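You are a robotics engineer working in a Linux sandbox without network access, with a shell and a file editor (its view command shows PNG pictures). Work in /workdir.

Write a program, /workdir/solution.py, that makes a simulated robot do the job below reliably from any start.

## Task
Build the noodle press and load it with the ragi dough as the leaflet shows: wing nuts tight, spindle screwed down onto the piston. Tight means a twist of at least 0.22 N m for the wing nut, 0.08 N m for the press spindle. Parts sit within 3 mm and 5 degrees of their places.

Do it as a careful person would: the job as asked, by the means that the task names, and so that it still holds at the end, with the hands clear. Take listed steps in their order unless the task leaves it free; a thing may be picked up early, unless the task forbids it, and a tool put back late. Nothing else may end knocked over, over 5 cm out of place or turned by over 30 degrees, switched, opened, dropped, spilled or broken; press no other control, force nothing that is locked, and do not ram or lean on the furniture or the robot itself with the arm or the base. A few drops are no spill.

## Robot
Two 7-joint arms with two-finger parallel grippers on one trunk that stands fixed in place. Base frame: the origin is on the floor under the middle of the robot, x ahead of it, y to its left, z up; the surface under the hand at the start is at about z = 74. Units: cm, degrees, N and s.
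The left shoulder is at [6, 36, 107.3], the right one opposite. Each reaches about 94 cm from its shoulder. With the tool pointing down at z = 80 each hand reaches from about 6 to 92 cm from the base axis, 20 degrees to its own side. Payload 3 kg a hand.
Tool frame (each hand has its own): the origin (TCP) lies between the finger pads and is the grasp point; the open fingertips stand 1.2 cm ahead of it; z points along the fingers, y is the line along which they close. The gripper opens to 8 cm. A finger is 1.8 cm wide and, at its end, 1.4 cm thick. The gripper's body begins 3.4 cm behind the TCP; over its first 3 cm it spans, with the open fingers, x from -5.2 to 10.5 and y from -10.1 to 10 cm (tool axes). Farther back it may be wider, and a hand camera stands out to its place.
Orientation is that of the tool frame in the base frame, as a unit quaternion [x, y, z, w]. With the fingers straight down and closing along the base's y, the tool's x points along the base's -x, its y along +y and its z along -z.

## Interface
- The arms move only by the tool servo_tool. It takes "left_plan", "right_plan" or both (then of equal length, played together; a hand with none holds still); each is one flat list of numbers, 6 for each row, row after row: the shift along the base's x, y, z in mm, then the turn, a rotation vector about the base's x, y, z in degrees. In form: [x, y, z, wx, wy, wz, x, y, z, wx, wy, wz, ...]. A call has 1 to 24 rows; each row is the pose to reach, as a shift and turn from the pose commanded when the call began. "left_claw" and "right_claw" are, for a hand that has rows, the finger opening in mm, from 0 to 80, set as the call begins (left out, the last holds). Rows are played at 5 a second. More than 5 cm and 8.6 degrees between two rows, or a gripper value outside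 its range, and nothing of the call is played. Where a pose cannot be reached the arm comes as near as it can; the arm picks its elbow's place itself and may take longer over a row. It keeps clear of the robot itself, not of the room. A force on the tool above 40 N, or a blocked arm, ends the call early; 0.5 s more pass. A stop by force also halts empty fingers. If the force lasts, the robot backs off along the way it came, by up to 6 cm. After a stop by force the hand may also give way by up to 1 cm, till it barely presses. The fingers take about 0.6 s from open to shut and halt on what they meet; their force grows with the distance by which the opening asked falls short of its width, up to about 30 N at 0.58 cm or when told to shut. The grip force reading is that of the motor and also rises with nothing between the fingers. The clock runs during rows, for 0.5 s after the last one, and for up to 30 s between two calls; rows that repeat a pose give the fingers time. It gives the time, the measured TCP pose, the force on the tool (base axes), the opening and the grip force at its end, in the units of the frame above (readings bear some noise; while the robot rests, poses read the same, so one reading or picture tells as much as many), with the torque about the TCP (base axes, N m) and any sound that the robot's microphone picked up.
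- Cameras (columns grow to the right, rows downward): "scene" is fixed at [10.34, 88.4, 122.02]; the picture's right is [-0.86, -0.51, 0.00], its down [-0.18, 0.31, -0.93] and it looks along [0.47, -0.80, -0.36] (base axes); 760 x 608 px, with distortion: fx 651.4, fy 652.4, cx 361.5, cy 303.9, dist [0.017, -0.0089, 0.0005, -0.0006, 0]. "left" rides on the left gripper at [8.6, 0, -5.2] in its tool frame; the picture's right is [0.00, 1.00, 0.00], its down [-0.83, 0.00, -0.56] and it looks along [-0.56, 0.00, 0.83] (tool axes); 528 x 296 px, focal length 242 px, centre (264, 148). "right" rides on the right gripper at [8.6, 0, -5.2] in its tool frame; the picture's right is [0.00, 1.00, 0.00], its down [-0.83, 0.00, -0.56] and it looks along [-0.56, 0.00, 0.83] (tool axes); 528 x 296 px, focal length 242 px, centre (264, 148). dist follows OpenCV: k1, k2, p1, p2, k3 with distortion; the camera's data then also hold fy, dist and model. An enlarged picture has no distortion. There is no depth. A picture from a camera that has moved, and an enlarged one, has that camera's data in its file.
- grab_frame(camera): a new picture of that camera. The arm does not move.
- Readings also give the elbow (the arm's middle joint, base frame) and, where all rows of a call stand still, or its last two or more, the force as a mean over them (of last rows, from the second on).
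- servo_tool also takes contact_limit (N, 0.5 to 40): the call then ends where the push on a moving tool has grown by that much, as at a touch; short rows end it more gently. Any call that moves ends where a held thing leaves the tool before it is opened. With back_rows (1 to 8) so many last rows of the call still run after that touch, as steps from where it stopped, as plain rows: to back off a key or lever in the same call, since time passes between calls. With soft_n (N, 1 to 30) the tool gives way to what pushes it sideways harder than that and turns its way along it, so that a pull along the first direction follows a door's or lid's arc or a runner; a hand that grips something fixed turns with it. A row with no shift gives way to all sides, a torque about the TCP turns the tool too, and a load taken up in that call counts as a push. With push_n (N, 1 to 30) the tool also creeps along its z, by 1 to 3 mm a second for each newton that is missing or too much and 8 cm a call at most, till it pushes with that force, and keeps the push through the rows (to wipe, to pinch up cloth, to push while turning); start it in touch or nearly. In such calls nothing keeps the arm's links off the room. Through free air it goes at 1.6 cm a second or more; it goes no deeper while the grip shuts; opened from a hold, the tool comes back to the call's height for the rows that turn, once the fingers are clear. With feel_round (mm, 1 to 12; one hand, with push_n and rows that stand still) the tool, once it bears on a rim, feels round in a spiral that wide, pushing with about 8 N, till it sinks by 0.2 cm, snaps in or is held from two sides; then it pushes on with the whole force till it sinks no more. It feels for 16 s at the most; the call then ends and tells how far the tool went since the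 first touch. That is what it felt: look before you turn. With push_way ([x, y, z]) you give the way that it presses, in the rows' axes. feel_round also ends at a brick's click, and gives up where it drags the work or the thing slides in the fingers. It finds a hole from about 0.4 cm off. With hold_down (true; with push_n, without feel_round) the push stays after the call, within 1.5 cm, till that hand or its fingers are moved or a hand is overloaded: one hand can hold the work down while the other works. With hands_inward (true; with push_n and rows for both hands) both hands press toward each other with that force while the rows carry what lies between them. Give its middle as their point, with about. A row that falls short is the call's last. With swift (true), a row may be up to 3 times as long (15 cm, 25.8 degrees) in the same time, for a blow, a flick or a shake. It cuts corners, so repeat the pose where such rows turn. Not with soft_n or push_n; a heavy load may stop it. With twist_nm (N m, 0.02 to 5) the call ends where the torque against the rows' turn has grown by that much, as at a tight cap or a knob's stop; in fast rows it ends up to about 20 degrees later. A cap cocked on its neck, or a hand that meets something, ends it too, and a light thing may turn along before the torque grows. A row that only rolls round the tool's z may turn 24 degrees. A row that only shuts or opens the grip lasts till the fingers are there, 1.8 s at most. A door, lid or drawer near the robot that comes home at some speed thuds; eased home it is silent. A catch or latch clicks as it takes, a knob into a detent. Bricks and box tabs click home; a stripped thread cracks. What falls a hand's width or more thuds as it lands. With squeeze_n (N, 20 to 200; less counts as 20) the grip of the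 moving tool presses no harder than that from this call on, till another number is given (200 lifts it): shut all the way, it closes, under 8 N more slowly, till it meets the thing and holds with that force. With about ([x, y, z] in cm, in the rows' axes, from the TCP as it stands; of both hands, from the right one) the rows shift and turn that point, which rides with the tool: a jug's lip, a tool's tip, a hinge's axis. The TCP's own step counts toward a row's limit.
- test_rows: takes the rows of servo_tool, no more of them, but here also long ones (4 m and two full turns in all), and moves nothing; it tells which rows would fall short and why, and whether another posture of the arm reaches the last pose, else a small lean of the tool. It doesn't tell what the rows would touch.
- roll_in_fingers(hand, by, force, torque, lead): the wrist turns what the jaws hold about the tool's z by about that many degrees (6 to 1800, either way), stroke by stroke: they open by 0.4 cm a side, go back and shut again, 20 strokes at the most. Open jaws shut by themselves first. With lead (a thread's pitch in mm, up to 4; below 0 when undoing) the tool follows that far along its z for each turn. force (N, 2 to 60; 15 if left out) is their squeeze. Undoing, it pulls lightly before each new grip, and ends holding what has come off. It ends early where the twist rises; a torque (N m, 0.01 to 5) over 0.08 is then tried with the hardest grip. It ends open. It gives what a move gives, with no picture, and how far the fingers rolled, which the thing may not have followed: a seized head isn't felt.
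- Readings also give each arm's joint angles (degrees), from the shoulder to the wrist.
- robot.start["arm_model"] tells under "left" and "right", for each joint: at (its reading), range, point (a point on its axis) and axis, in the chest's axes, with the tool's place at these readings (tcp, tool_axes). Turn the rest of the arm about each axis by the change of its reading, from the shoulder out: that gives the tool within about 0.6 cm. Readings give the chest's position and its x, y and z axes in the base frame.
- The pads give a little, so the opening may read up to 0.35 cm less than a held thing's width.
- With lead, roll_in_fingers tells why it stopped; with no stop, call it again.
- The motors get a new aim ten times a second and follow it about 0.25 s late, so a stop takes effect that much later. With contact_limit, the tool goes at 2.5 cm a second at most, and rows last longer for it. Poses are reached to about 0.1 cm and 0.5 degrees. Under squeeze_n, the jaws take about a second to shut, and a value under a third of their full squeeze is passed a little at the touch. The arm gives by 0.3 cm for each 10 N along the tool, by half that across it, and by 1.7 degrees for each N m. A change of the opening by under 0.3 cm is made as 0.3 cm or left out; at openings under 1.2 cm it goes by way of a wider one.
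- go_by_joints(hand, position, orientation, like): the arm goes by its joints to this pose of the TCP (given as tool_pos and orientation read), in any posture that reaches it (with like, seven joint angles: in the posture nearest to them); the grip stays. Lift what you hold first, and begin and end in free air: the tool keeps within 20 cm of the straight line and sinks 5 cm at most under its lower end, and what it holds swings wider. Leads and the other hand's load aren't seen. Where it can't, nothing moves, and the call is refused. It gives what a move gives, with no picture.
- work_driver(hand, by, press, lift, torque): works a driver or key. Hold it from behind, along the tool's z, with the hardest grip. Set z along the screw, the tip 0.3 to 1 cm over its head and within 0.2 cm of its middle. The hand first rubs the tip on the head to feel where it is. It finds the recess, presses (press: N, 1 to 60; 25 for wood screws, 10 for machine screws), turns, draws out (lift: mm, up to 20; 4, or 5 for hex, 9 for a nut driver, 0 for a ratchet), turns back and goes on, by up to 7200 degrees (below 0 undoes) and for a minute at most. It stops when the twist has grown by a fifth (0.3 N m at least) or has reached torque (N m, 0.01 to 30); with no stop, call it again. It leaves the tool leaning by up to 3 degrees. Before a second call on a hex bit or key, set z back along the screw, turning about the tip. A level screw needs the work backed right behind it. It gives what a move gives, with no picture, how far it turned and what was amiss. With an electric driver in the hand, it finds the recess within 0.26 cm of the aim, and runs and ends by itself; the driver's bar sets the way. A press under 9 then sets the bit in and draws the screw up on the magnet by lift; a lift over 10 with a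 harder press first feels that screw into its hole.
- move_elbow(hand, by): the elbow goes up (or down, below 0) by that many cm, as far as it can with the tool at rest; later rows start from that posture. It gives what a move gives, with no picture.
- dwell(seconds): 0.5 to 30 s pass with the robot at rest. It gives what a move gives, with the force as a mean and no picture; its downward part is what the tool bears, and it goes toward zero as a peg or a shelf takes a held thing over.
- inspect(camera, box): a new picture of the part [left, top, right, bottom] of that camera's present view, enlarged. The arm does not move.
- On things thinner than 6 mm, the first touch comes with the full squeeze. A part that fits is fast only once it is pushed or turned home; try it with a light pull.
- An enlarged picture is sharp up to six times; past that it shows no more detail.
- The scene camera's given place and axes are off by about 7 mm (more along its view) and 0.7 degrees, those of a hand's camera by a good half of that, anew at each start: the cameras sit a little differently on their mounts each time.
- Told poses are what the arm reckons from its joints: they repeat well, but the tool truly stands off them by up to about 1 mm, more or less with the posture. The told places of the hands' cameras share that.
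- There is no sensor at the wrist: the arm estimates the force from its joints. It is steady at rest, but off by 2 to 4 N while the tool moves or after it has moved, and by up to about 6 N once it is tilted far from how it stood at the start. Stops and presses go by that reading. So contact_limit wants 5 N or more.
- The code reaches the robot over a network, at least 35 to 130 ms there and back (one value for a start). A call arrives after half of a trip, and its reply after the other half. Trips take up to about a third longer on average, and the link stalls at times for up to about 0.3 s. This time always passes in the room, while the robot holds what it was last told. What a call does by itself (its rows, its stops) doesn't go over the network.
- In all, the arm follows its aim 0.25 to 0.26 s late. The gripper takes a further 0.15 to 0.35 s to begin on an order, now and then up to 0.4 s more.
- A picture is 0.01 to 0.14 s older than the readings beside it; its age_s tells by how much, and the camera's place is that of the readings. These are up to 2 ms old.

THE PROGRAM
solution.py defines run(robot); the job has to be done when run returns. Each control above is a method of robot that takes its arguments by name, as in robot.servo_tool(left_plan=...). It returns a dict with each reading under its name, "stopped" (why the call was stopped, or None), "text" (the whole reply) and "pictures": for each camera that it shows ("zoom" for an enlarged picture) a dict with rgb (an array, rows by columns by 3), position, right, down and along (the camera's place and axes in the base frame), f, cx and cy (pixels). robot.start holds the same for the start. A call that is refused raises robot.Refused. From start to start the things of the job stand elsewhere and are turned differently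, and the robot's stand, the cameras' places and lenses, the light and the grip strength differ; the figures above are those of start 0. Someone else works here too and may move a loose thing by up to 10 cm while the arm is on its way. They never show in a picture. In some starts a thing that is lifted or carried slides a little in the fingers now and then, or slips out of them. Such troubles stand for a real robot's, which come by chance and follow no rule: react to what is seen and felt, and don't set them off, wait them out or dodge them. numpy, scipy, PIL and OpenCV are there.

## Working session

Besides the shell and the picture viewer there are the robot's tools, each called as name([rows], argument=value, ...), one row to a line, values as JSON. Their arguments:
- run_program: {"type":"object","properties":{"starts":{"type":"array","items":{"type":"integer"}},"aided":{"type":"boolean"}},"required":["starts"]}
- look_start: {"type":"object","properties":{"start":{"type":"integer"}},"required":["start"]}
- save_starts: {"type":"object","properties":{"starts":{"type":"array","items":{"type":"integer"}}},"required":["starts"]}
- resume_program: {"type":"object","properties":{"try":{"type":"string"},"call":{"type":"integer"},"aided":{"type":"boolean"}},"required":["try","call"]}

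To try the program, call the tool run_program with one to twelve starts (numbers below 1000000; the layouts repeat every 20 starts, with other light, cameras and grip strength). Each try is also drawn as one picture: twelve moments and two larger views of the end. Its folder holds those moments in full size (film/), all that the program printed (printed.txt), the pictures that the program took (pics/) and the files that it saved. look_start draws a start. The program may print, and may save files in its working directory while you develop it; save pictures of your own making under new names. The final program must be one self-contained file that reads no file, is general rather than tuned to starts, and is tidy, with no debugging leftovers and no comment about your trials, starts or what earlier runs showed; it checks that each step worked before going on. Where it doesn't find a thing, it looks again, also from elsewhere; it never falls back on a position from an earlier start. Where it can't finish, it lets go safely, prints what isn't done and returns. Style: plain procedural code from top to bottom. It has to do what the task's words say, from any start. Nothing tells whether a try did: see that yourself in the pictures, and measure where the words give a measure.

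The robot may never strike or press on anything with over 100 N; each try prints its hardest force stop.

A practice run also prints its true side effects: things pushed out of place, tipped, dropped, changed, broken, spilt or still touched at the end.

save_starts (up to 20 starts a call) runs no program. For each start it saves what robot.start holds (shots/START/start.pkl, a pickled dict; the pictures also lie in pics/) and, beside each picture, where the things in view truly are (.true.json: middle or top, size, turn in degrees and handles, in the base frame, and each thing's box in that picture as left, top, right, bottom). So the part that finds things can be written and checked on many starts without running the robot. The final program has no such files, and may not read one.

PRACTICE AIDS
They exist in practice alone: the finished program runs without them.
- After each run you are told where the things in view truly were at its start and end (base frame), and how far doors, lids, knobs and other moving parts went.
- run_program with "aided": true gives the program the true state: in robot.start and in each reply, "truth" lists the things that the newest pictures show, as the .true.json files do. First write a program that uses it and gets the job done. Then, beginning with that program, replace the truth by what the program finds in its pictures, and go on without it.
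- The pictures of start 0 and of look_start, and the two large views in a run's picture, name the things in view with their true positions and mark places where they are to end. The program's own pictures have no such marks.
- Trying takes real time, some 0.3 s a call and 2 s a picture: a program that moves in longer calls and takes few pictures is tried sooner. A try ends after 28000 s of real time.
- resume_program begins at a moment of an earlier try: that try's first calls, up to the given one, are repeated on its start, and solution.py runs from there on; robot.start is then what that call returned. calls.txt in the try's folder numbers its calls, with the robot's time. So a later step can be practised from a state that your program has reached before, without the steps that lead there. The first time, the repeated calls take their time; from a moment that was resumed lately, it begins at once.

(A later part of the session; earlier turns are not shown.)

```bash
cd /workdir && cat src/h_steps.py
```

```text
# ---------------------------------------------------------------- finding parts again

def close_up(hand, kind, pose):
    return photograph(hand, middle_of(kind, pose), 2 * SHAPES[kind]["radius"] + 2)


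def views_of(point, away, angles):
    """Pictures of a point from these (yaw, slant) angles, each by a hand that gets there, the working one first."""
    cloud = cloud_of(state["things"])
    for yaw, slant in angles:
        for hand in sorted(HANDS, key=lambda hand: hand != state["working"]):
            pose = viewpoint(point, away, heading(point - SHOULDERS[hand]) + yaw, slant)
            apart = np.linalg.norm((pose[:3, 3] - SHOULDERS[HANDS[hand == "left"]])[:2]) > 32
            if apart and reachable(hand, pose) and clearance(hand, pose, HAND_BODY + fingers(8), cloud) > 1.5:
                travel(hand, pose, opening=8)
                yield photograph(hand, point, 0.85 * away)
                break


def spot(thing, pictures, limits):
    """The likeliest pose of a part in pictures, with the share of its edges that were matched."""
    kind, best = thing["kind"], (0.0, None)
    others = [other for other in others_than(thing) if other["kind"] != HOLDERS.get(kind)]
    for search in (find, find_leaning):
        if best[0] < 0.7 and (search is find or len(pictures) < 8):
            found = [(share - 0.1 * sum(not differs(pose, old, 0.6, 20) for old in thing["missed"]), pose)
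                     for share, pose in search(pictures, kind, others, limits)
                     if outside(pose[:2, 3]) < 14 and not on_leaflet(kind, pose, 0.3)]
            for share, pose in found[:3]: trace('spot',search.__name__,kind,middle_of(kind,pose),'lean %.0f'%lean(pose),'%.2f'%share) #D
            best = max([best, *found], key=first)
    return best


def look_round(thing, place):
    """Looks for a part round a level place, from several sides. Gives its likeliest pose, with the share matched."""
    point = np.r_[place, state["table"]]
    pictures = list(views_of(point, 38, ((0, 12), (50, 30), (-50, 30), (0, 38))))
    return spot(thing, pictures, (place[0] - 15, place[0] + 15, place[1] - 17, place[1] + 17))


def look_for(thing):
    """Finds a part that isn't where it was: near there first, then all over the table. Says whether it did."""
    kind = thing["kind"]
    best = look_round(thing, thing["pose"][:2, 3])
    for offset in (0, 12, -12):
        if best[0] > 0.62:
            break
        share, pose = spot(thing, survey(offset), WORK_AREA)
        places = [pose[:2, 3]] if share > 0.3 else []
        for place in places + [the("base")["pose"][:2, 3]] * (offset == 0):
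            if best[0] <= 0.62:
                best = max(best, look_round(thing, place), key=first)
    share, pose = best
    if share < 0.45:
        return False
    thing["pose"] = reversed_pose(kind, pose) if kind in REVERSIBLE and pose[2, 2] < -0.5 else pose
    if kind in HOLDERS and lean(pose) < 5 and abs(pose[2, 3] - state["table"] - RESTS[kind][0][0][2, 3]) < 0.25:
        the(HOLDERS[kind])["pose"] = shift(*pose[:2, 3], state["table"])
    return True


def found_elsewhere(thing):
    """Looks anew for a part that may have been mistaken or moved. Says whether it lies elsewhere."""
    known = middle_of(thing["kind"], thing["pose"])
    thing["missed"].append(thing["pose"])
    return look_for(thing) and np.linalg.norm(middle_of(thing["kind"], thing["pose"]) - known) > 1


def sight(hand, thing, reach):
    """Fits a loose part anew from where the hand is. Says whether it was there."""
    kind, known = thing["kind"], thing["pose"]
    picture = close_up(hand, kind, known)
    starts = [known, slid([picture], SHAPES[kind], known, reach)]
    pose, share = max((refined([picture], kind, start, others_than(thing), 0.25) for start in starts), key=share_of)
    trace('sight',kind,desc(inverse(known)@pose),'%.2f'%share); overlay(picture,[(SHAPES[kind],pose)],'sight '+kind) #D
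    ragged = kind == "spindle" and lean(known) > 45
    if share < (0.42 if ragged else 0.6) or share < 0.85 and not has_colour(picture, kind, pose):
        thing["missed"].append(known)
        return False
    if kind not in SYMMETRY:
        pose = shift(*pose[:3, 3] - known[:3, 3]) @ aligned(known, pose[:3, 2] if lean(known) > 30 else known[:3, 2])
    ray = middle_of(kind, pose) - camera(picture)[:3, 3]
    thing["pose"] = shift(*ray * (middle_of(kind, known) - middle_of(kind, pose))[2] / ray[2]) @ pose
    return True


# ---------------------------------------------------------------- carrying parts

def let_go(hand, opening, rise):
    set_fingers(hand, opening)
    state["held"] = None
    move(hand, shift(z=rise) @ aim(hand), step=2)


def sight_held(hand):
    """Fits the held part to a new picture, as it may have slid or turned. Gives its pose and the share matched."""
    kind, grip, frame = state["held"]["kind"], state["grip"], tool(hand)
    picture = close_up(hand, kind, frame @ grip)
    form, freedom = SHAPES[kind], np.array([0.02, 0.1, 0.2, 2, 2, 2])
    if kind == "dough":
        form, freedom = PINCHED_DOUGH, freedom * [1, 0.3, 1, 0.1, 0.1, 0.1]
        grip = shift(*grip[:3, 3]) @ aligned(turn(x=180), grip[:3, 2])
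    around = standing() + solids_of([the("block")])
    pose, share = fit([picture], form, frame @ grip, freedom, 0.4, frame, around)
    if share < 0.8:
        slides = np.arange(0, 1.5, 0.1)[:, None] * (frame[:3, :3] @ unit(-frame[2, :3] * [1, 0, 1]))
        spins = range(-20, 21, 2) if kind in SYMMETRY else [0]
        starts = [best_shift([picture], form, frame @ turn(y=pivot) @ grip @ turn(z=spin), slides, 0.1)
                  for pivot in (0, -5, 5, -11, 11) for spin in spins]
        for start, _ in sorted(starts, key=share_of)[-4:]:
            other, more = fit([picture], form, start, freedom * [2, 1, 1, 2, 2, 2], 0.3, frame, around)
            more -= 0.05 + 0.08 * np.linalg.norm(middle_of(kind, other) - middle_of(kind, frame @ grip))
            if more > max(share, 0.6):
                pose, share = other, more
    trace('held',kind,desc(inverse(frame)@pose@inverse(grip)),'%.2f'%share,'gap',gap(hand),true_error(kind,pose,frame)); overlay(picture,[(form,pose)],'held '+kind) #D
    return pose, share if kind != "dough" or has_colour(picture, kind, pose) else 0.0


def still_held(hand):
    """Looks how the part now sits in the fingers. Says whether it is still there; if not, the hand draws back."""
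    thing = state["held"]
    felt = gap(hand) > 0.15 and (thing["kind"] == "dough" or state["reading"][hand + "_finger_force"] > 8)
    pose, share = sight_held(hand) if felt else (None, 0.0)
    if pose is None or thing["kind"] == "dough" and share < 0.5:
        lost_at = middle_of(thing["kind"], tool(hand) @ state["grip"])
        thing["pose"] = shift(*lost_at[:2] - thing["pose"][:2, 3]) @ thing["pose"]
        let_go(hand, gap(hand) + 1, 4)
        return False
    state["grip"] = inverse(tool(hand)) @ pose
    return True


def pinch(hand, width):
    """Closes on something soft in short steps, and no farther than it takes to feel it."""
    for opening in width - np.array([0.28, 0.33, 0.38]):
        for more in (0.7, 0.34, 0):
            set_fingers(hand, opening + more)
        squeezes = [command("dwell", seconds=0.5)[hand + "_finger_force"] for _ in range(4)]
        trace('pinch',opening,gap(hand),squeezes) #D
        if np.mean(squeezes) > 0.6:
            break


def come_near(hand, thing, start, opening):
    """Brings the fingers just over a part, sighting it on the way. Gives the start pose, moved with it, or None."""
    grip = inverse(start) @ thing["pose"]
    travel(hand, shift(z=7) @ start, opening=opening)
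    if not sight(hand, thing, 0.9):
        return None
    move(hand, shift(z=2.5) @ thing["pose"] @ inverse(grip), step=2, contact_limit=12)
    return thing["pose"] @ inverse(grip) if sight(hand, thing, 0.3) else None


def draw_out(thing):
    """Draws a part that no grip fits over the table to a roomier spot. Says whether there was a way to try."""
    on_table = cloud_of([thing])[:, 2].min() < state["table"] + 0.5
    plan = way_out(thing) if on_table and thing["kind"] != "dough" else None
    if plan is None:
        return False
    hand, start, offset = plan
    trace('DRAG',hand,desc(start),'lean %.0f'%lean(start),offset) #D
    goal = come_near(hand, thing, start, 0) if confirmed(hand, start, shift(*offset) @ start) else None
    if goal is not None:
        move(hand, shift(z=0.5) @ goal, step=1, contact_limit=8)
        move(hand, shift(z=-0.8) @ goal, step=0.15, contact_limit=6)
        show(hand,'on it %.2f'%(tool(hand)[2,3]-goal[2,3])) #D
        move(hand, shift(*offset) @ aim(hand), step=1.5, push_n=7, push_way=[0, 0, -1])
        show(hand,'drawn') #D
        state["aim"][hand] = None
        move(hand, shift(z=5) @ aim(hand), step=2)
        thing["pose"] = shift(*offset) @ thing["pose"]
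    return look_for(thing)


def pick(hand, thing, start, width):
    """Takes a part with the tool at this pose and lifts it. Says whether it did."""
    goal = come_near(hand, thing, start, width + PLAY)
    if goal is None:
        return False
    lower(hand, goal, 0.5, (8, 12))
    if differs(tool(hand), goal, 0.3, 3):
        trace('short',desc(inverse(goal)@tool(hand)),state['reading'][hand+'_joint angles']) #D
        state["beyond"].append((hand, start))
        return False
    state.update(held=thing, grip=inverse(tool(hand)) @ thing["pose"], width=width)
    if thing["kind"] == "dough":
        pinch(hand, width)
    else:
        set_fingers(hand, 0)
    show(hand,'gripped') #D
    if not still_held(hand):
        return False
    move(hand, shift(z=3) @ aim(hand), step=1.5)
    return still_held(hand)


def carry(hand, target):
    """Takes the held part to where the tool is at the target. Says whether it got there in the fingers."""
    for _ in range(3):
        stopped = travel(hand, target, load=apply(state["grip"], CLOUDS[state["held"]["kind"]]))
        if stopped:
            set_fingers(hand, None)
        if not still_held(hand):
            return False
        if not stopped:
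            return True
    state["beyond"].append((hand, shift(z=-3) @ target))
    return False


def lined_up(seat, end):
    """The tool pose, turned much as the end pose is, that has the held part at a seat."""
    kind, grip = state["held"]["kind"], state["grip"]
    if kind in SYMMETRY:
        poses = alike(kind, seat)
    else:
        poses = [shift(*seat[:3, 3] - (end @ grip)[:3, 3]) @ aligned(end @ grip, seat[:3, 2])]
    ends = [pose @ inverse(grip) for pose in poses]
    return min(ends, key=lambda pose: np.linalg.norm(rotation_vector(inverse(end) @ pose)))


def lower(hand, target, step, limits):
    """Lowers the tool to a pose, trying again more firmly after a stop. Says whether it came within 0.3 cm."""
    for limit in limits:
        if not move(hand, target, step=step, contact_limit=limit):
            break
    return tool(hand)[2, 3] < target[2, 3] + 0.3


def wiggle(hand, goal):
    """Bears lightly on what stopped the held part and feels round the goal's axis for the way down."""
    level = tool(hand)[2, 3]
    centre = shift(z=level - 0.25 - goal[2, 3]) @ goal
    for radius in (0.06, 0.12, 0.2):
        play(hand, [shift(*point) @ centre for point in circle(radius)[::2]] + [centre])
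        show(hand,'wiggle %.2f %.2f'%(radius,tool(hand)[2,3]-level)) #D
        if tool(hand)[2, 3] < level - 0.17:
            break


def thread_down(hand, bottom, entry):
    """Lowers the held part through an opening that it meets with the tool at this height. Says whether it went in."""
    inside = raised(bottom, entry - 1.6 - state["table"])
    for attempt in range(3):
        if attempt:
            show(hand,'stuck %.2f'%(tool(hand)[2,3]-entry)) #D
            wiggle(hand, bottom)
        if lower(hand, inside, 0.2, (8, 11)) and lower(hand, bottom, 0.6, (10, 14)):
            show(hand,'down %.2f'%(tool(hand)[2,3]-bottom[2,3])) #D
            return True
    return False


def into_block(hand, end):
    """Stands the held spindle in its block, with the tool turned much as the end pose is. Says whether it did."""
    block, planned = the("block"), end @ state["grip"]
    depth = 2 * SHAPES["block"]["middle"][2] - SOCKET
    for _ in range(3):
        if not carry(hand, shift(z=depth + 1.5) @ lined_up(planned, end)):
            return False
        picture = close_up(hand, "block", block["pose"])
        block["pose"], _ = fit([picture], SHAPES["block"], block["pose"], [0.4, 0.4, 0.03, 0.03, 0.03, 0.03], 0.5,
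                               blockers=[(SHAPES["spindle"], tool(hand) @ state["grip"])])
        trace('block',desc(block['pose']),_); overlay(picture,[(SHAPES['block'],block['pose'])],'block') #D
        planned = shift(*(block["pose"] - planned)[:2, 3]) @ planned
        goal = lined_up(planned, end)
        move(hand, shift(z=depth + 0.4) @ goal)
        if thread_down(hand, shift(z=0.1) @ goal, goal[2, 3] + depth):
            return True
    return False


def onto_table(hand, end):
    """Lowers the held part till it stands on the table, much as the end pose has it. Says whether it did."""
    planned = end @ state["grip"]
    if not carry(hand, shift(z=3) @ end):
        return False
    goal = lined_up(planned, end)
    move(hand, shift(z=0.6) @ goal, step=1.5, contact_limit=10)
    if state["held"]["kind"] == "dough":
        return lower(hand, goal, 0.3, (6,))
    for limit in (6, 9):
        move(hand, shift(z=-0.7) @ goal, step=0.15, contact_limit=limit)
        if tool(hand)[2, 3] < goal[2, 3] + 0.15:
            break
    show(hand,'put %.2f'%(tool(hand)[2,3]-goal[2,3])) #D
    return tool(hand)[2, 3] < goal[2, 3] + 0.6


def set_down(hand, end):
    """Sets the held part down, much as the end pose has it, and lets it go. Says whether it did."""
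    thing = state["held"]
    kind, upright = thing["kind"], lean(end @ state["grip"]) < 45
    if not (into_block if kind == "spindle" and upright else onto_table)(hand, end):
        state["beyond"].append((hand, end))
        return False
    pose = tool(hand) @ state["grip"]
    pose = stood(pose) if upright else pose
    thing["pose"] = rested(kind, pose, middle_of(kind, pose)[:2])
    let_go(hand, state["width"] + PLAY, 4)
    return True


def put_back(hand):
    """Frees a hand of the part that it still holds: at a free spot if it can, else on what is under it."""
    thing = state["held"]
    shorts = {0, SIDEWAYS[thing["kind"]][2], 90} if thing["kind"] in SIDEWAYS else {0}
    for _ in range(6):
        now = tool(hand) @ state["grip"]
        lies = [stood(now, short) for short in sorted(shorts, key=lambda short: abs(short - lean(now)))]
        ends = (resting_place(hand, thing, state["grip"], lie, state["width"])
                for lie in lies if fits_table(thing["kind"], state["grip"], lie, state["width"]))
        end = next((end for end in ends if end is not None), None)
        if end is None:
            break
< truncated lines 316-344 >
...ES[thing["kind"]]["solids"]))
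    nudges = np.array([(x, y, 0) for x, y in product(np.linspace(-0.6, 0.6, 9), repeat=2)])
    turned = [best_shift(pictures, form, guess @ turn(z=yaw), nudges, 0.15) for yaw in np.arange(-sweep, sweep + 1, 2.0)]
    return max((fit(pictures, form, pose, [0.5, 0.5, 0.1, 0.05, 0.05, 3], 0.3)
                for pose, _ in sorted(turned, key=share_of)[-3:]), key=share_of)


def sight_press(hand, point):
    """Fits the press anew from where the hand is, most closely round a point. Gives its pose, or None if it has moved."""
    known, load = the("base")["pose"], (SHAPES[state["held"]["kind"]], tool(hand) @ state["grip"])
    guide = the("head plate" if state["held"]["kind"] == "spindle" else "base")
    pictures = [photograph(hand), photograph(hand, point, 8)]
    for picture in pictures:
        picture["blockers"].append(load)
    pose, share = known, 0.0
    for offset in ((0, 0), (0.2, 0), (-0.2, 0), (0, 0.2), (0, -0.2), None):
        if share < 0.75:
            note_press(shift(*offset) @ known if offset else search_press(pictures, known, 8)[0])
            seen, more = fit(pictures, SHAPES[guide["kind"]], guide["pose"], [0.15, 0.15, 0.04, 0.03, 0.03, 0.5], 0.25,
                             blockers=[item for item in standing() if item[1] is not guide["pose"]])
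            pose, share = max((pose, share), (seen @ inverse(guide["place"]), more), key=share_of)
    trace('press',desc(inverse(known)@pose),'%.2f'%share) #D
    overlay(pictures[1],[(SHAPES[guide['kind']],pose@guide['place']),load],'press',[item for item in standing() if item[1] is not guide["pose"]]) #D
    note_press(pose)
    return pose if share > 0.4 else None


def look_for_press():
    """Finds the press again after it may have been moved."""
    known = the("base")["pose"]
    pictures = list(views_of(known[:3, 3] + [0, 0, 6], 44, ((0, 30), (45, 35), (-45, 35))))
    pose, share = search_press(pictures, known, 8)
    if share < 0.6:
        rough = slid(pictures, DISC, slid(pictures, DISC, known, 12), 1.5)
        rough = fit(pictures, DISC, rough, [1, 1, 0.1, 0.1, 0.1, 0.01])[0]
        pose, share = max((pose, share), search_press(pictures, rough, 60), key=share_of)
    trace('look_for_press',desc(inverse(known)@pose),'%.2f'%share) #D
    note_press(pose)


def line_up(hand, place, end):
    """Brings the held part just over its place. Gives the tool pose that seats it, or None."""
    base, rise = the("base")["pose"], ENTRY[state["held"]["kind"]] - place[2, 3]
    if not carry(hand, shift(z=rise + 1.5) @ lined_up(base @ place, end)):
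        return None
    base = sight_press(hand, apply(base @ place, [0, 0, rise]))
    if base is None:
        return None
    goal = lined_up(base @ place, end)
    move(hand, shift(z=rise + 0.4) @ goal)
    trace('err',(tool(hand)-goal)[:3,3]-[0,0,rise],rotation_vector(tool(hand)@inverse(goal))) #D
    return goal


def centre_in_mouth(hand):
    """Shifts the held part into the very middle of the barrel's mouth, so that it falls clear of the wall."""
    kind, barrel, part = state["held"]["kind"], the("barrel")["pose"] @ shift(z=6), tool(hand) @ state["grip"]
    picture = photograph(hand, barrel[:3, 3], 8)
    if kind == "die":
        part, _ = fit([picture], SHAPES[kind], part, [0.3, 0.3, 0.3, 1, 1, 1], 0.25,
                      blockers=[(BARREL_WALL, the("barrel")["pose"])])
    seen, share = fit([picture], SHAPES["barrel"], the("barrel")["pose"], [0.3] * 6, 0.25, barrel,
                      [(SHAPES[kind], part), (SHAPES["cradle"], the("cradle")["pose"])])
    offset = (apply(seen, [0, 0, 6]) - middle_of(kind, part))[:2]
    trace('centre',kind,'part',(part-tool(hand)@state['grip'])[:3,3],'barrel',apply(seen,[0,0,6])-barrel[:3,3],'%.2f'%share,'offset',offset); overlay(picture,[(SHAPES[kind],part),(SHAPES['barrel'],seen)],'centre') #D
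    goal = tool(hand)[:2, 3] + offset * (share > 0.65 and np.linalg.norm(offset) < 0.4)
    if kind == "dough":
        goal -= DOUGH_BULGE * tool(hand)[:2, 0]
    for _ in range(10):
        if np.linalg.norm(goal - tool(hand)[:2, 3]) > 0.04:
            play(hand, [shift(*0.6 * (goal - tool(hand)[:2, 3])) @ aim(hand)] * 2)
            trace('   left',goal-tool(hand)[:2,3]) #D


def rock_down(hand, goal):
    """Bears on the held head plate and turns it to and fro, till no arm of it is caught on the step in a rod."""
    for angle in (1, 2, 2, 3, 3, 4):
        play(hand, [shift(z=-0.1) @ goal @ turn(z=way * angle) for way in (1, 1, -1, -1, 0, 0)])
        show(hand,'rocked %d %.2f'%(angle,tool(hand)[2,3]-goal[2,3])) #D
        trace('plate lean %.2f'%lean(sight_held(hand)[0])) #D
        if tool(hand)[2, 3] < goal[2, 3] + 0.15 and lean(sight_held(hand)[0]) < 1:
            break


def insert(hand, place, end):
    """Lowers the held part into its place and lets it go. Says whether it did."""
    kind = state["held"]["kind"]
    for _ in range(3):
        goal = line_up(hand, place, end)
        if goal is None:
            return False
        if thread_down(hand, raised(shift(z=0.05) @ goal, LOWEST.get(kind, 0)), goal[2, 3] + ENTRY[kind] - place[2, 3]):
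            if kind in FILLING:
                centre_in_mouth(hand)
            if kind == "head plate":
                rock_down(hand, goal)
            let_go(hand, state["width"] + 1, state["table"] + ROD_TOP + 5 - tool(hand)[2, 3])
            return True
    return False


# ---------------------------------------------------------------- screwing parts in

# For threaded parts: the pitch, the twist to reach in N m, and how wide and how high the fingers
# go to get past the handle.
THREADS = {"wing nut": (0.125, 0.45, 5.4, 0.0), "spindle": (0.5, 0.3, 3.8, 2.2)}


def twist(hand):
    return state["reading"][hand + "_wrist_torque"][2]


def roll(hand, angle, sink, step, **options):
    """Turns the tool clockwise about its own axis while it sinks. Gives why it was stopped, or None."""
    start, count = aim(hand), int(np.ceil(abs(angle) / step))
    poses = [shift(z=-sink * t) @ start @ turn(z=angle * t) for t in np.arange(1, count + 1) / count]
    return play(hand, poses, **options)


def start_thread(hand, place):
    """Turns the held part onto its thread until it holds against a light pull. Says whether it did."""
    kind = state["held"]["kind"]
    grip = grips(kind)[0][0]
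    place = place @ turn(z=120 - wrist_turn(hand, the("base")["pose"] @ place @ grip))
    for _ in range(4):
        goal = line_up(hand, place, the("base")["pose"] @ place @ grip)
        if goal is None:
            return False
        entry = shift(z=ENTRY[kind] - place[2, 3]) @ goal
        lower(hand, shift(z=-0.4) @ entry, 0.1, (6, 8))
        show(hand,'touch %.2f'%(tool(hand)[2,3]-entry[2,3])) #D
        move(hand, shift(z=tool(hand)[2, 3] - 0.06 - goal[2, 3]) @ goal)
        for _ in range(2):
            roll(hand, 120, THREADS[kind][0] / 3, 8, twist_nm=0.6)
            show(hand,'turned %.2f'%(tool(hand)[2,3]-entry[2,3])) #D
        turned, level = aim(hand), tool(hand)[2, 3]
        move(hand, shift(z=level + 0.4 - turned[2, 3]) @ turned, step=0.1)
        show(hand,'pull %.2f'%(tool(hand)[2,3]-level)) #D
        if tool(hand)[2, 3] < level + 0.2:
            move(hand, turned)
            return True
    return False


def grip_anew(hand, kind, axis):
    """Lets go, turns back by half a turn and grips again. Gives the twist that the open hand reads."""
    opening, lift = THREADS[kind][2:]
    set_fingers(hand, opening)
    play(hand, [pointing_down((*axis, aim(hand)[2, 3] + lift), heading(aim(hand)[:3, 1]) - 90)])
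    roll(hand, -180, 0, 22.5)
    play(hand, [shift(z=-lift) @ aim(hand)] * 2)
    idle = twist(hand)
    set_fingers(hand, 0)
    return idle


def tighten(hand, kind, idle):
    """Turns on in small steps until the twist is reached. Says whether it was.

    The twist reading drifts with every move, so only that much of it counts which goes when the fingers open.
    """
    wanted, opening = THREADS[kind][1:3]
    for _ in range(40):
        readings = [command("dwell", seconds=0.5)[hand + "_wrist_torque"][2] for _ in range(3)]
        trace('tighten',readings,'idle %.2f yaw %.0f'%(idle,wrist_turn(hand,aim(hand)))) #D
        if min(readings) > idle + wanted:
            set_fingers(hand, opening)
            idle = twist(hand)
            trace('tighten open %.2f true %.2f'%(idle,np.mean(readings)-idle)) #D
            if np.mean(readings) > idle + 0.9 * wanted:
                return True
            set_fingers(hand, 0)
        if wrist_turn(hand, aim(hand)) < -120:
            break
        roll(hand, 2.5, 0, 4)
    return False


def screw_home(hand, place):
    """Screws the held part down its thread and lets it go. Says whether it got tight, and did so at its place."""
    kind = state["held"]["kind"]
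    pitch, wanted, opening, _ = THREADS[kind]
    lowest = (the("base")["pose"] @ place @ grips(kind)[0][0])[2, 3] - 0.1
    axes, idle, tight = [tool(hand)[:2, 3]], 0.0, False
    for _ in range(int(3 * (ENTRY[kind] - place[2, 3]) / pitch) + 4):
        if wrist_turn(hand, aim(hand)) < -60:
            idle = grip_anew(hand, kind, np.mean(axes, 0))
        before, angle, left = tool(hand)[:2, 3], wrist_turn(hand, aim(hand)) + 90, aim(hand)[2, 3] - lowest
        stopped = roll(hand, angle, min(pitch * angle / 360, left), 15 if left > 2 * pitch else 9, twist_nm=wanted + 0.1)
        show(hand,'stroke left %.2f/%.2f j7 %.0f'%(aim(hand)[2,3]-lowest,tool(hand)[2,3]-lowest,state['reading'][hand+'_joint angles'][6])) #D
        axes += [before, tool(hand)[:2, 3]]
        tight = bool(stopped) and tighten(hand, kind, idle)
        if tight:
            break
    home = tight and tool(hand)[2, 3] < lowest + 0.4 + pitch
    let_go(hand, opening, 5)
    return home


# ---------------------------------------------------------------- the job

def shows_dough(picture, seat, blockers):
    """Whether the barrel's inside is red-brown like the dough. The bare die mirrors the yellower brass."""
    points = apply(seat @ shift(z=3), [(x, y, 0) for radius in (0.4, 0.7, 1.0, 1.3) for x, y in circle(radius)])
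    pixels = project(picture, points[in_view(picture, points, blockers)])[0]
    if len(pixels) < 15:
        return False
    red, green, blue = np.median(sample(picture["smooth"], pixels[None])[0], axis=0)
    trace('dough colour %.2f %.2f n %d'%((red-green)/(red-blue),red-blue,len(pixels))) #D
    return red - green > 0.55 * (red - blue) - 0.08 > 0


def seen_in_place(hand, kind, place):
    """Whether a part of this kind shows in its place, from where the hand is or from a few other sides."""
    base = the("base")["pose"]
    seat = base @ place
    around = [(POSTS, base), *(item for item in standing()[1:] if item[0] is BARREL_WALL or kind not in FILLING)]
    more = views_of(middle_of(kind, seat), 26, ((0, 3), (50, 25), (-50, 25)))
    for picture in chain([close_up(hand, kind, seat)], more):
        starts = [seat, slid([picture], SHAPES[kind], seat, 0.5)] if kind == "dough" else [seat]
        pose, share = max((fit([picture], SHAPES[kind], start, [0.15, 0.15, 0.1, 1, 1, 3], 0.35, blockers=around)
                           for start in starts), key=share_of)
        trace('seated',kind,desc(inverse(seat)@pose),'%.2f'%share); overlay(picture,[(SHAPES[kind],pose)],'seated '+kind,around) #D
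        there = share > (0.8 if kind == "die" else 0.55) and not differs(pose, seat, 0.65 if kind == "dough" else 0.45, 5)
        if there and (kind != "dough" or shows_dough(picture, seat, around)):
            return True
    return False


def seated(hand, kind, place):
    """Whether a part of this kind is seen to sit in its place, even if the press has shifted."""
    if seen_in_place(hand, kind, place):
        return True
    look_for_press()
    return seen_in_place(state["working"], kind, place)


def loose_parts(kind):
    return [thing for thing in state["things"] if thing["kind"] == kind and "place" not in thing]


def possible_moves(kind, seat):
    """Loose parts of a kind, each with a way to take it and whether that way ends at the seat. The best come first."""
    loose = sorted(loose_parts(kind), key=lambda thing: -distance(thing["pose"], seat))
    for thing in loose:
        if thing["pose"][2, 2] > 0.985:
            yield thing, route(kind, thing["pose"], seat, cloud_of(apart_from(thing))), True
    for thing in loose:
        yield thing, relay(thing, seat), False


def next_move(kind, seat):
    """The best of the possible moves that the arm can really make, or None."""
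    for _ in range(20):
        best = next((item for item in possible_moves(kind, seat) if item[1]), None)
        if best is None or confirmed(*best[1][:3]):
            return best
    return None


def install(kind, place):
    """Gets one part of this kind into its place in the press. Says whether it did."""
    for _ in range(12):
        seat = the("base")["pose"] @ place
        best = next_move(kind, seat)
        if best is None:
            if any(map(draw_out, loose_parts(kind))) or any(map(found_elsewhere, loose_parts(kind))):
                continue
            return False
        thing, (hand, start, end, width), direct = best
        picked = pick(hand, thing, start, width)
        if picked and not direct and set_down(hand, end):
            continue
        if picked and direct and kind in THREADS:
            if start_thread(hand, place):
                thing.update(pose=the("base")["pose"] @ place, place=place)
                return screw_home(hand, place)
        elif picked and direct:
            done = insert(hand, place, end)
            fell_in = not state["held"] and distance(thing["pose"], seat) < 3
            if (done or fell_in) and seated(hand, kind, place):
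                thing.update(pose=the("base")["pose"] @ place, place=place)
                return True
            if done:
                thing["pose"] = seat
        if state["held"]:
            put_back(hand)
            look_for_press()
        if not look_for(thing):
            return False
    return False


def withdraw():
    """Sets down what is still held and takes both hands clear."""
    if state["held"]:
        put_back(state["working"])
    for hand in HANDS:
        park(hand)


def run(robot):
    state.update(robot=robot, reading=robot.start, lens=robot.start["pictures"], table=74.0, things=[], aim={}, beyond=[],
                 working=None, held=None, mount={hand: np.eye(4) for hand in HANDS})
    left = list(STEPS)
    try:
        if get_to_know():
            save('known') #D
            while left and install(*left[0]):
                left.pop(0)
                save('s%02d'%(16-len(left))); trace('=====',17-len(left),left[0][0] if left else 'end') #D
    except robot.Refused as refusal:
        print("The robot refused a call:", refusal)
    withdraw()
    print("Not done: " + ", ".join(kind for kind, _ in left) if left else "The press is built and loaded.")
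```

```bash
cd /workdir && cat src/a_head.py && sed -n 1,330p src/e_move.py
```

```text
"""Builds the noodle press and loads it with the dough, in the order of the leaflet.

Lengths are in cm and angles in degrees. A pose is a 4 x 4 matrix in the robot's base frame.
Parts are found by fitting the edges of their known shapes to the hand cameras' pictures.
"""
from itertools import chain, islice, product

import cv2
import numpy as np
from scipy.ndimage import grey_erosion, maximum_filter1d, uniform_filter1d
from scipy.spatial import ConvexHull, cKDTree
from scipy.spatial.transform import Rotation

HANDS = ("left", "right")
UP = np.array([0.0, 0, 1])
state = {}


# ---------------------------------------------------------------- poses

def shift(x=0.0, y=0.0, z=0.0):
    pose = np.eye(4)
    pose[:3, 3] = x, y, z
    return pose


def turn(x=0.0, y=0.0, z=0.0):
    pose = np.eye(4)
    pose[:3, :3] = cv2.Rodrigues(np.radians([x, y, z]).astype(float))[0]
    return pose


def inverse(pose):
    return np.linalg.inv(pose)


def apply(pose, points):
    return np.asarray(points, float) @ pose[:3, :3].T + pose[:3, 3]


def rotation_vector(pose):
    return Rotation.from_matrix(pose[:3, :3]).as_rotvec(degrees=True)


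def unit(vectors):
    return vectors / (np.linalg.norm(vectors, axis=-1, keepdims=True) + 1e-12)


def first(items):
    return items[0]


def heading(vector):
    return float(np.degrees(np.arctan2(vector[1], vector[0])))


def wrap(angle, period=360.0):
    return (angle + period / 2) % period - period / 2


def distance(a, b):
    """The level distance between the origins of two poses."""
    return float(np.linalg.norm(a[:2, 3] - b[:2, 3]))


def lean(pose):
    """The angle between a pose's z axis and the vertical."""
    return float(np.degrees(np.arccos(np.clip(abs(pose[2, 2]), 0, 1))))


def aligned(pose, axis):
    """The pose, turned about its origin the shortest way until its z axis, or the opposite, is this one."""
    axis = axis * np.sign(pose[:3, 2] @ axis)
    across = np.cross(pose[:3, 2], axis)
    angle = np.degrees(np.arcsin(min(1.0, np.linalg.norm(across))))
    return shift(*pose[:3, 3]) @ turn(*unit(across) * angle) @ shift(*-pose[:3, 3]) @ pose


def pointing_down(place, yaw, tilt=0.0):
    """A tool pose. The camera looks along the yaw; a positive tilt raises it."""
    return shift(*place) @ turn(z=yaw) @ turn(y=tilt) @ np.diag([-1.0, 1, -1, 1])


# ---------------------------------------------------------------- moving and looking

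SHOULDERS = {"left": np.array([6, 36, 107.3]), "right": np.array([6, -36, 107.3])}
SIDE = {"left": 1, "right": -1}
CAMERA = shift(8.6, 0, -5.2) @ turn(y=-34.26) @ turn(z=90)
TRAVEL = 22.0
HIGH = 35.0


def command(name, **arguments):
    reply = getattr(state["robot"], name)(**arguments)
    state["reading"] = {**state["reading"], **reply}
    return reply


def tool(hand):
    pose = shift(*state["reading"][hand + "_tool_pos"])
    pose[:3, :3] = Rotation.from_quat(state["reading"][hand + "_orientation"]).as_matrix()
    return pose


def gap(hand):
    return state["reading"][hand + "_finger_gap"]


def tips(hand):
    return np.vstack([solid["corners"] for solid in fingers(gap(hand))])


def differs(a, b, length, angle):
    return np.linalg.norm(a[:3, 3] - b[:3, 3]) > length or np.linalg.norm(rotation_vector(inverse(a) @ b)) > angle


def aim(hand):
    """The pose from which rows count: the one last sent, unless the tool is farther from it than its load explains."""
    sent, load = state["aim"].get(hand), np.linalg.norm(state["reading"][hand + "_ft_force"])
    if sent is not None and differs(sent, tool(hand), 0.5, 2.5): trace('OFFAIM',hand,desc(inverse(sent)@tool(hand)),load) #D
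    return tool(hand) if sent is None or differs(sent, tool(hand), 0.5 + 0.03 * load, 2.5 + 0.1 * load) else sent


def nearest_on(poses, pose):
    """The pose on the way through some poses that comes nearest to a given one."""
    way = [shift(*(b - a)[:3, 3] * t) @ a @ turn(*rotation_vector(inverse(a) @ b) * t)
           for a, b in zip(poses, poses[1:]) for t in np.linspace(0, 1, 21)]
    return min(way, key=lambda other: np.linalg.norm((other - pose)[:3] * [10, 10, 10, 1]))


def plan_of(hand, poses):
    """Poses as rows for the robot. A turn of over half a circle goes on the same way round."""
    start, rows = aim(hand), [np.zeros(6)]
    for pose in poses:
        short = rotation_vector(pose @ inverse(start))
        angles = min(short, short - 360 * unit(short), key=lambda vector: np.linalg.norm(vector - rows[-1][3:]))
        rows.append(np.r_[10 * (pose[:3, 3] - start[:3, 3]), angles])
    return {hand + "_plan": [round(float(value), 3) for value in np.ravel(rows[1:])]}


def play(hand, poses, opening=None, **options):
    """Sends a hand through poses in one call. Gives why it was stopped, or None."""
    start = aim(hand)
    if opening is not None:
        options[hand + "_claw"] = float(np.clip(10 * opening, 0, 80))
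    stopped = command("servo_tool", **plan_of(hand, poses), **options).get("stopped")
    state["aim"][hand] = nearest_on([start, *poses], tool(hand)) if stopped else poses[-1]
    if stopped and "row's line" not in stopped:
        state["aim"][hand] = None
    return stopped


def wrist_turn(hand, pose):
    """How far the last joint stands from the middle of its range, roughly, with the tool at this pose."""
    return wrap(heading(pose[:3, 1]) - 90 - heading(pose[:3, 3] - SHOULDERS[hand]) + 45 * SIDE[hand])


def path(hand, start, end, step=4.0, angle=7.5, least=1):
    """Poses along a straight line, turning the way round that the wrist allows."""
    sweep = heading(end[:3, 3] - SHOULDERS[hand]) - heading(start[:3, 3] - SHOULDERS[hand])
    yaw = wrist_turn(hand, end) - wrist_turn(hand, start) + sweep
    rest = rotation_vector(inverse(start) @ turn(z=-yaw) @ end)
    offset = end[:3, 3] - start[:3, 3]
    count = int(np.ceil(max(least, np.linalg.norm(offset) / step, np.hypot(yaw, np.linalg.norm(rest)) / angle)))
    spin = shift(*-start[:3, 3]) @ start
    return [shift(*(start[:3, 3] + offset * t)) @ turn(z=yaw * t) @ spin @ turn(*(rest * t))
            for t in np.arange(1, count + 1) / count]


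def path_through(hand, targets, step, angle=7.5):
    poses = [aim(hand)]
    for target in targets:
        poses += path(hand, poses[-1], target, step, angle)
    return poses[1:]


def move(hand, *targets, step=4.0, opening=None, **options):
    """Moves a hand along straight lines through the targets. Gives why it was stopped, or None."""
    poses = path_through(hand, [*targets, targets[-1]], step)
    for begin in range(0, len(poses), 22):
        rows = poses[begin:begin + 22]
        if differs(aim(hand), rows[0], 4.8, 8.4):
            rows[:1] = path(hand, aim(hand), rows[0], step=4.5, angle=8.2)
        stopped = play(hand, rows, opening, **options) if len(rows) <= 24 else "out of reach"
        if stopped:
            return stopped
    return "out of reach" if differs(tool(hand), targets[-1], 0.8, 4) else None


def raised(pose, height):
    """The pose, moved straight up to at least this height over the table."""
    return shift(z=max(0.0, state["table"] + height - pose[2, 3])) @ pose


def clear_height(pose, points, margin, floor):
    """The height over the table at which the tool has these points of its own clear above all that is near them."""
    cloud, points = state["cloud"], apply(pose, points)
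    middle = (points.min(0) + points.max(0))[:2] / 2
    near = np.linalg.norm(cloud[:, :2] - middle, axis=1) < np.linalg.norm(points[:, :2] - middle, axis=1).max() + margin
    return (cloud[near, 2] - state["table"] + 1.7).max(initial=floor) + pose[2, 3] - points[:, 2].min()


def outside(places):
    """How far level places lie outside the part of the table on which things were seen."""
    return (places @ state["room"][:, :2].T + state["room"][:, 2]).max(-1)


def way_round(hand, start, end, radius):
    """Level places from one pose to another that keep a load of this radius over bare table where they can."""
    ends = np.array([start[:2, 3], end[:2, 3]])
    low, high = ends.min(0) - 26, ends.max(0) + 26
    grid = np.stack(np.meshgrid(*(np.arange(a, b + 2, 2.0) for a, b in zip(low, high)), indexing="ij"), -1)
    reach = np.linalg.norm(grid - SHOULDERS[hand][:2], axis=2)
    toll = (np.clip(radius + 3 - cKDTree(state["cloud"][:, :2]).query(grid)[0], 0, 4)
            + 3 * np.clip(radius + 12 - np.linalg.norm(grid - the("base")["pose"][:2, 3], axis=2), 0, None)
            + np.maximum(0, outside(grid) + 4) ** 2 / 2
            + 20 * np.maximum(0, np.maximum(29 - reach, reach - 73)))
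    cell, goal = (tuple(np.round((point - low) / 2).astype(int)) for point in ends)
    steps = 2 * np.hypot(*np.mgrid[-1:2, -1:2])
    total = np.full(toll.shape, np.inf)
    total[goal] = 0
    for _ in range(2 * sum(toll.shape)):
        total = np.minimum(total, grey_erosion(total, structure=-steps, mode="constant", cval=np.inf) + toll)
    total, places = np.pad(total, 1, constant_values=np.inf), [ends[0]]
    while cell != goal:
        around = total[cell[0]:cell[0] + 3, cell[1]:cell[1] + 3] + np.where(steps, steps, np.inf)
        cell = tuple(np.add(cell, np.unravel_index(around.argmin(), (3, 3))) - 1)
        places.append(grid[cell])
    return uniform_filter1d(np.array([*places, ends[1]]), 3, axis=0, mode="nearest")


def swing(hand, target):
    """Goes by the joints to high over a target. This puts the elbow on top and unwinds the shoulder."""
    move(hand, raised(aim(hand), HIGH))
    offset = (target[:3, 3] - SHOULDERS[hand])[:2]
    reach = float(np.clip(np.linalg.norm(offset), 32, 66))
    place = (*SHOULDERS[hand][:2] + reach * unit(offset), state["table"] + HIGH + 2)
    pose = pointing_down(place, heading(target[:3, 1]) - 90)
    posture = [-SIDE[hand] * heading(offset), 1.9 * (reach - 55), 0, 120, 0, 65, SIDE[hand] * wrist_turn(hand, pose) - 45]
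    try:
        command("go_by_joints", hand=hand, position=pose[:3, 3].tolist(), like=posture,
                orientation=Rotation.from_matrix(pose[:3, :3]).as_quat().tolist())
        state["aim"][hand] = None
    except state["robot"].Refused:
        trace('REFUSED swing',hand,desc(aim(hand)),desc(pose),__import__('sys').exc_info()[1]) #D
        move(hand, pose)


def park(hand):
    pose = pointing_down((28, 60 * SIDE[hand], state["table"] + HIGH), 20 * SIDE[hand])
    if differs(tool(hand), pose, 4, 10):
        swing(hand, pose)


def approach(hand, target):
    """Makes this the working hand, with the other one out of its way, and swings it near a far target if it is empty."""
    if state["working"] != hand:
        park(HANDS[hand == "left"])
        state["working"] = hand
    wound = abs(state["reading"][hand + "_joint angles"][2]) > 25
    if not state["held"] and (wound or distance(tool(hand), target) > 22):
        swing(hand, target)


def low_way(hand, target, load):
    """Tool poses that take a load toward a target round other things, and no higher than it takes to clear them."""
    start, solids = aim(hand), HAND_BODY + fingers(gap(hand))
    places = way_round(hand, start, target, np.linalg.norm(apply(start, load)[:, :2] - start[:2, 3], axis=1).max())
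    poses = [start, *path(hand, start, target, least=len(places))]
    along = [np.interp(np.linspace(0, 1, len(poses)), np.linspace(0, 1, len(places)), line) for line in places.T]
    places = np.c_[*along, [state["table"]] * len(poses)]
    poses = [shift(*(place - pose[:3, 3])) @ pose for place, pose in zip(places, poses)]
    heights = [clear_height(pose, np.vstack([tips(hand), load]), 2, 2.6) for pose in poses]
    before, after = (max(0.3, clearance(hand, pose, solids, state["cloud"]) - 0.2) for pose in (start, target))
    for i, pose in enumerate(poses):
        margin = min(1.5, before + 0.15 * i, after + 0.15 * (len(poses) - 1 - i))
        while heights[i] < TRAVEL and clearance(hand, shift(z=heights[i]) @ pose, solids, state["cloud"]) < margin:
            heights[i] += 1.5
    return [shift(z=height) @ pose for pose, height in zip(poses, maximum_filter1d(heights, 3))]


def high_way(hand, target):
    """Tool poses that take an empty hand straight toward a target, above all that is on the way."""
    poses = [aim(hand), *path(hand, aim(hand), target)]
    height = max(max(clear_height(pose, tips(hand), 2, 9.5), clear_height(pose, HAND_CORNERS, 1 + lean(pose) / 5, 9.5))
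                 for pose in poses) if state["things"] else HIGH
    return [raised(pose, height) for pose in poses]


def travel(hand, target, opening=None, load=None):
    """Goes up, across and down to a pose. Gives why it stopped, or None."""
    approach(hand, target)
    state["cloud"] = cloud_of([thing for thing in state["things"] if thing is not state["held"]])
    poses = high_way(hand, target) if load is None else low_way(hand, target, load)
    if load is not None: trace('way',' '.join('%.0f'%(p[2,3]-state['table']) for p in poses)) #D
    stopped = move(hand, *poses, step=4.2 if load is None else 3.0, opening=opening)
    if abs(state["reading"][hand + "_joint angles"][2]) > 45: trace('elbow',state["reading"][hand + "_joint angles"],state["reading"][hand + "_elbow"],arm_joints(hand, aim(hand))[1]) #D
    return move(hand, target, step=3.0) if stopped in (None, "out of reach") else stopped


def set_fingers(hand, opening):
    """Opens or shuts the fingers, and goes on with it if a stop has halted them."""
    for _ in range(3):
        if not play(hand, [aim(hand)] * 3, opening):
            break


def photograph(hand, point=None, size=None):
    """A picture from a hand's camera: all of its view, or enlarged to this size round a point."""
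    if point is None:
        raw = command("grab_frame", camera=hand)["pictures"][hand]
    else:
        lens = state["lens"][hand]
        local = apply(inverse(tool(hand) @ CAMERA @ state["mount"][hand]), point)
        whole = np.array(lens["rgb"].shape[1::-1])
        half = whole / 2 * np.clip(size * lens["f"] / max(local[2], 1) / whole[1], 1 / 6, 1)
        middle = np.clip([lens["cx"], lens["cy"]] + lens["f"] * local[:2] / max(local[2], 1), half, whole - half)
        corners = [int(round(value)) for value in (*(middle - half), *(middle + half))]
        raw = command("inspect", camera=hand, box=corners)["pictures"]["zoom"]
    picture = prepared(raw, hand)
    picture["blockers"] = [({"solids": fingers(gap(hand), 0.15), "middle": np.zeros(3), "radius": 9}, tool(hand))]
    return picture


def viewpoint(point, away, yaw, slant):
    """The tool pose from which its camera looks at a point from this far away, slanted from the vertical."""
    pose = pointing_down((0, 0, 0), yaw, 34.26 - slant) @ CAMERA
    return shift(*(np.asarray(point) - pose[:3, 3] - away * pose[:3, 2])) @ pose @ inverse(CAMERA)


# ---------------------------------------------------------------- keeping clear

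def arm_joints(hand, pose):
    """Where the wrist and the elbow will be, roughly, with the tool at this pose."""
    shoulder, back = SHOULDERS[hand], pose[:3, 3] - 20.7 * pose[:3, 2]
    wrist = back
    for _ in range(2):
        line = wrist - shoulder
        length = np.linalg.norm(line)
        along = (length ** 2 + 32.7 ** 2 - 39.3 ** 2) / (2 * length)
        above = np.sqrt(max(0, 32.7 ** 2 - along ** 2))
        elbow = shoulder + along * unit(line) + above * unit(np.cross(line, np.cross(UP, line)))
        wrist = back + 8.8 * unit(np.cross(pose[:3, 2], np.cross(elbow - back, pose[:3, 2])))
    return wrist, elbow


def spare_reach(hand, pose):
    return 72 - np.linalg.norm(arm_joints(hand, pose)[0] - SHOULDERS[hand])


def wrist_bend(hand, pose):
    """How far the last joint but one bends the tool down from the forearm, roughly, with the tool at this pose."""
    across = unit(np.cross(UP, pose[:3, 3] - SHOULDERS[hand]))
    line = pose[:3, 3] - 20.7 * pose[:3, 2] + 8.8 * np.cross(across, pose[:3, 2]) - SHOULDERS[hand]
    length = np.linalg.norm(line)
    forearm = np.arccos(min(1.0, (length ** 2 + 39.3 ** 2 - 32.7 ** 2) / (2 * length * 39.3)))
    return np.degrees(np.arctan2(np.cross(line, pose[:3, 2]) @ across, line @ pose[:3, 2]) - forearm) - 12


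def reachable(hand, pose, margin=2.0):
    if any(hand == other and not differs(pose, far, 3, 25) for other, far in state["beyond"]):
        return False
    return margin < spare_reach(hand, pose) < 51 and abs(wrist_turn(hand, pose)) < 140 and wrist_bend(hand, pose) > -24


def confirmed(hand, *poses):
    """Asks the robot whether a hand gets to these poses in turn, from above. One that it doesn't is remembered."""
    approach(hand, poses[0])
    targets = [raised(aim(hand), 12)]
    for pose in poses:
        targets += [raised(pose, 12), pose, raised(pose, 12)]
        if "fall short" in command("test_rows", **plan_of(hand, path_through(hand, targets, 200, 90)))["text"]:
            state["beyond"].append((hand, pose))
            return False
    return True


def gap_to_line(points, a, b):
    part = np.clip((points - a) @ (b - a) / ((b - a) @ (b - a) + 1e-9), 0, 1)
    return np.linalg.norm(points - a - part[:, None] * (b - a), axis=1)


def cloud_of(things):
    return np.vstack([np.zeros((0, 3)), *(apply(thing["pose"], CLOUDS[thing["kind"]]) for thing in things)])


def clearance(hand, pose, solids, cloud):
    """The least distance, up to 2 cm, of a hand and forearm from the table and from a cloud of points.

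    It counts the way straight down to the pose as well. The fingers may come close to the table.
    """
    least = min(2.0, *(apply(pose, solid["corners"])[:, 2].min() - state["table"] + 0.3 for solid in HAND_BODY))
    wrist, elbow = arm_joints(hand, pose)
    bulge = wrist - 8.5 * SIDE[hand] * unit(np.cross(pose[:3, 2], elbow - wrist))
    least = min(least, min(wrist[2], bulge[2]) - 7 - state["table"])
    if least < 0.15:
        return float(least)
    high = cloud[cloud[:, 2] > min(wrist[2], bulge[2]) - 12]
    head = pose[:3, 3] - 24 * pose[:3, 2]
    for ends in ((wrist, bulge), (wrist, head), (wrist, elbow), (bulge, elbow)) if len(high) else ():
        least = min(least, gap_to_line(high, *ends).min() - 5.5 - lean(pose) / 15)
    near = cloud[np.linalg.norm(cloud[:, :2] - (pose[:3, 3] - 8 * pose[:3, 2])[:2], axis=1) < 14 + 0.2 * lean(pose)]
    for rise in (0, 1.5, 3, 5, 8):
        local = apply(inverse(shift(z=rise) @ pose), near[near[:, 2] > pose[2, 3] + rise - 4])
        for solid in solids:
            inside = ((local > solid["corners"].min(0) - least) & (local < solid["corners"].max(0) + least)).all(1)
            if inside.any():
                least = min(least, gap_to(solid, local[inside]).min())
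        if least < 0:
            break
    return float(least)
```

```bash
cd /workdir && ls runs | tail -40; grep -h "pinch" runs/06[4-7]*/trace.txt | head -100
```

```text
061_start63
062_start74
063_start77
064_start110
064_start111
064_start112
064_start113
064_start114
064_start115
064_start116
064_start117
064_start118
064_start119
064_start120
064_start125
065_start112
066_start121
066_start122
066_start123
066_start124
066_start126
066_start127
066_start128
066_start129
066_start132
066_start136
066_start139
066_start145
067_start150
067_start151
067_start153
067_start154
067_start155
067_start157
067_start158
067_start160
067_start161
067_start166
067_start169
067_start179
[350 531] pinch 3.5599999999999996 3.56 [1.3, 1.5, 1.3, 1.4]
[328 453] pinch 3.5599999999999996 3.53 [1.4, 1.6, 1.7, 1.5]
[320 475] pinch 3.5599999999999996 3.5 [1.4, 1.1, 1.4, 1.0]
[309 453] pinch 3.5599999999999996 3.58 [1.2, 1.0, 1.0, 1.8]
[352 527] pinch 3.5599999999999996 3.57 [1.0, 1.0, 1.2, 1.6]
[316 472] pinch 3.5599999999999996 3.59 [0.9, 0.9, 1.7, 1.6]
[336 469] pinch 3.5599999999999996 3.49 [1.4, 1.6, 1.8, 1.0]
[323 459] pinch 3.5599999999999996 3.52 [1.9, 1.5, 1.6, 1.7]
[318 467] pinch 3.5599999999999996 3.49 [1.6, 1.7, 1.9, 1.2]
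[311 452] pinch 3.5599999999999996 3.53 [1.8, 1.5, 1.6, 1.8]
[319 478] pinch 3.5599999999999996 3.6 [0.4, 0.4, 0.4, 0.7]
[326 486] pinch 3.51 3.5 [1.0, 0.0, 0.6, 1.1]
[401 552] pinch 3.5599999999999996 3.54 [0.6, 0.2, 0.9, 0.9]
[441 607] pinch 3.5599999999999996 3.58 [0.0, 0.3, 0.4, 0.2]
[449 616] pinch 3.51 3.5 [0.3, 1.1, 0.8, 0.5]
[383 571] pinch 3.5599999999999996 3.56 [1.4, 1.4, 1.3, 1.0]
[334 495] pinch 3.5599999999999996 3.43 [2.1, 2.8, 2.2, 2.3]
[320 441] pinch 3.5599999999999996 3.59 [0.3, 1.1, 0.5, 0.2]
[327 449] pinch 3.51 3.51 [0.9, 0.5, 1.0, 0.8]
[326 467] pinch 3.5599999999999996 3.57 [0.7, 1.0, 1.4, 0.6]
[348 485] pinch 3.5599999999999996 3.56 [1.0, 0.8, 1.2, 1.3]
[342 481] pinch 3.5599999999999996 3.46 [1.3, 1.9, 1.3, 2.0]
[390 550] pinch 3.5599999999999996 3.54 [1.3, 1.3, 1.2, 1.2]
[372 507] pinch 3.5599999999999996 3.56 [0.8, 1.1, 0.7, 1.1]
[327 460] pinch 3.5599999999999996 3.56 [0.7, 1.8, 1.7, 1.0]
[311 460] pinch 3.5599999999999996 3.52 [1.1, 1.3, 1.8, 1.8]
[328 467] pinch 3.5599999999999996 3.55 [0.9, 1.1, 1.4, 0.9]
[321 480] pinch 3.5599999999999996 3.59 [1.1, 1.3, 1.0, 0.4]
[318 453] pinch 3.5599999999999996 3.47 [1.9, 1.8, 1.4, 1.1]
[378 532] pinch 3.5599999999999996 3.58 [1.0, 1.8, 1.4, 1.2]
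[314 475] pinch 3.5599999999999996 3.56 [0.9, 0.9, 0.8, 1.4]
[343 505] pinch 3.5599999999999996 3.56 [0.7, 0.7, 0.9, 1.3]
[320 452] pinch 3.5599999999999996 3.49 [1.5, 1.8, 2.0, 2.1]
[315 450] pinch 3.5599999999999996 3.52 [1.6, 1.9, 1.5, 1.1]
[319 470] pinch 3.5599999999999996 3.56 [1.3, 1.5, 0.8, 1.2]
[321 464] pinch 3.5599999999999996 3.55 [1.4, 1.2, 1.0, 1.2]
[326 473] pinch 3.5599999999999996 3.42 [2.3, 2.0, 2.6, 2.3]
[325 452] pinch 3.5599999999999996 3.55 [0.4, 0.2, 0.1, 0.0]
[332 461] pinch 3.51 3.51 [0.1, 0.7, 0.5, 0.6]
[340 470] pinch 3.46 3.4 [0.8, 1.1, 0.9, 0.3]
[353 516] pinch 3.5599999999999996 3.58 [1.2, 1.1, 1.0, 1.7]
[309 437] pinch 3.5599999999999996 3.57 [1.0, 0.8, 0.9, 1.3]
```

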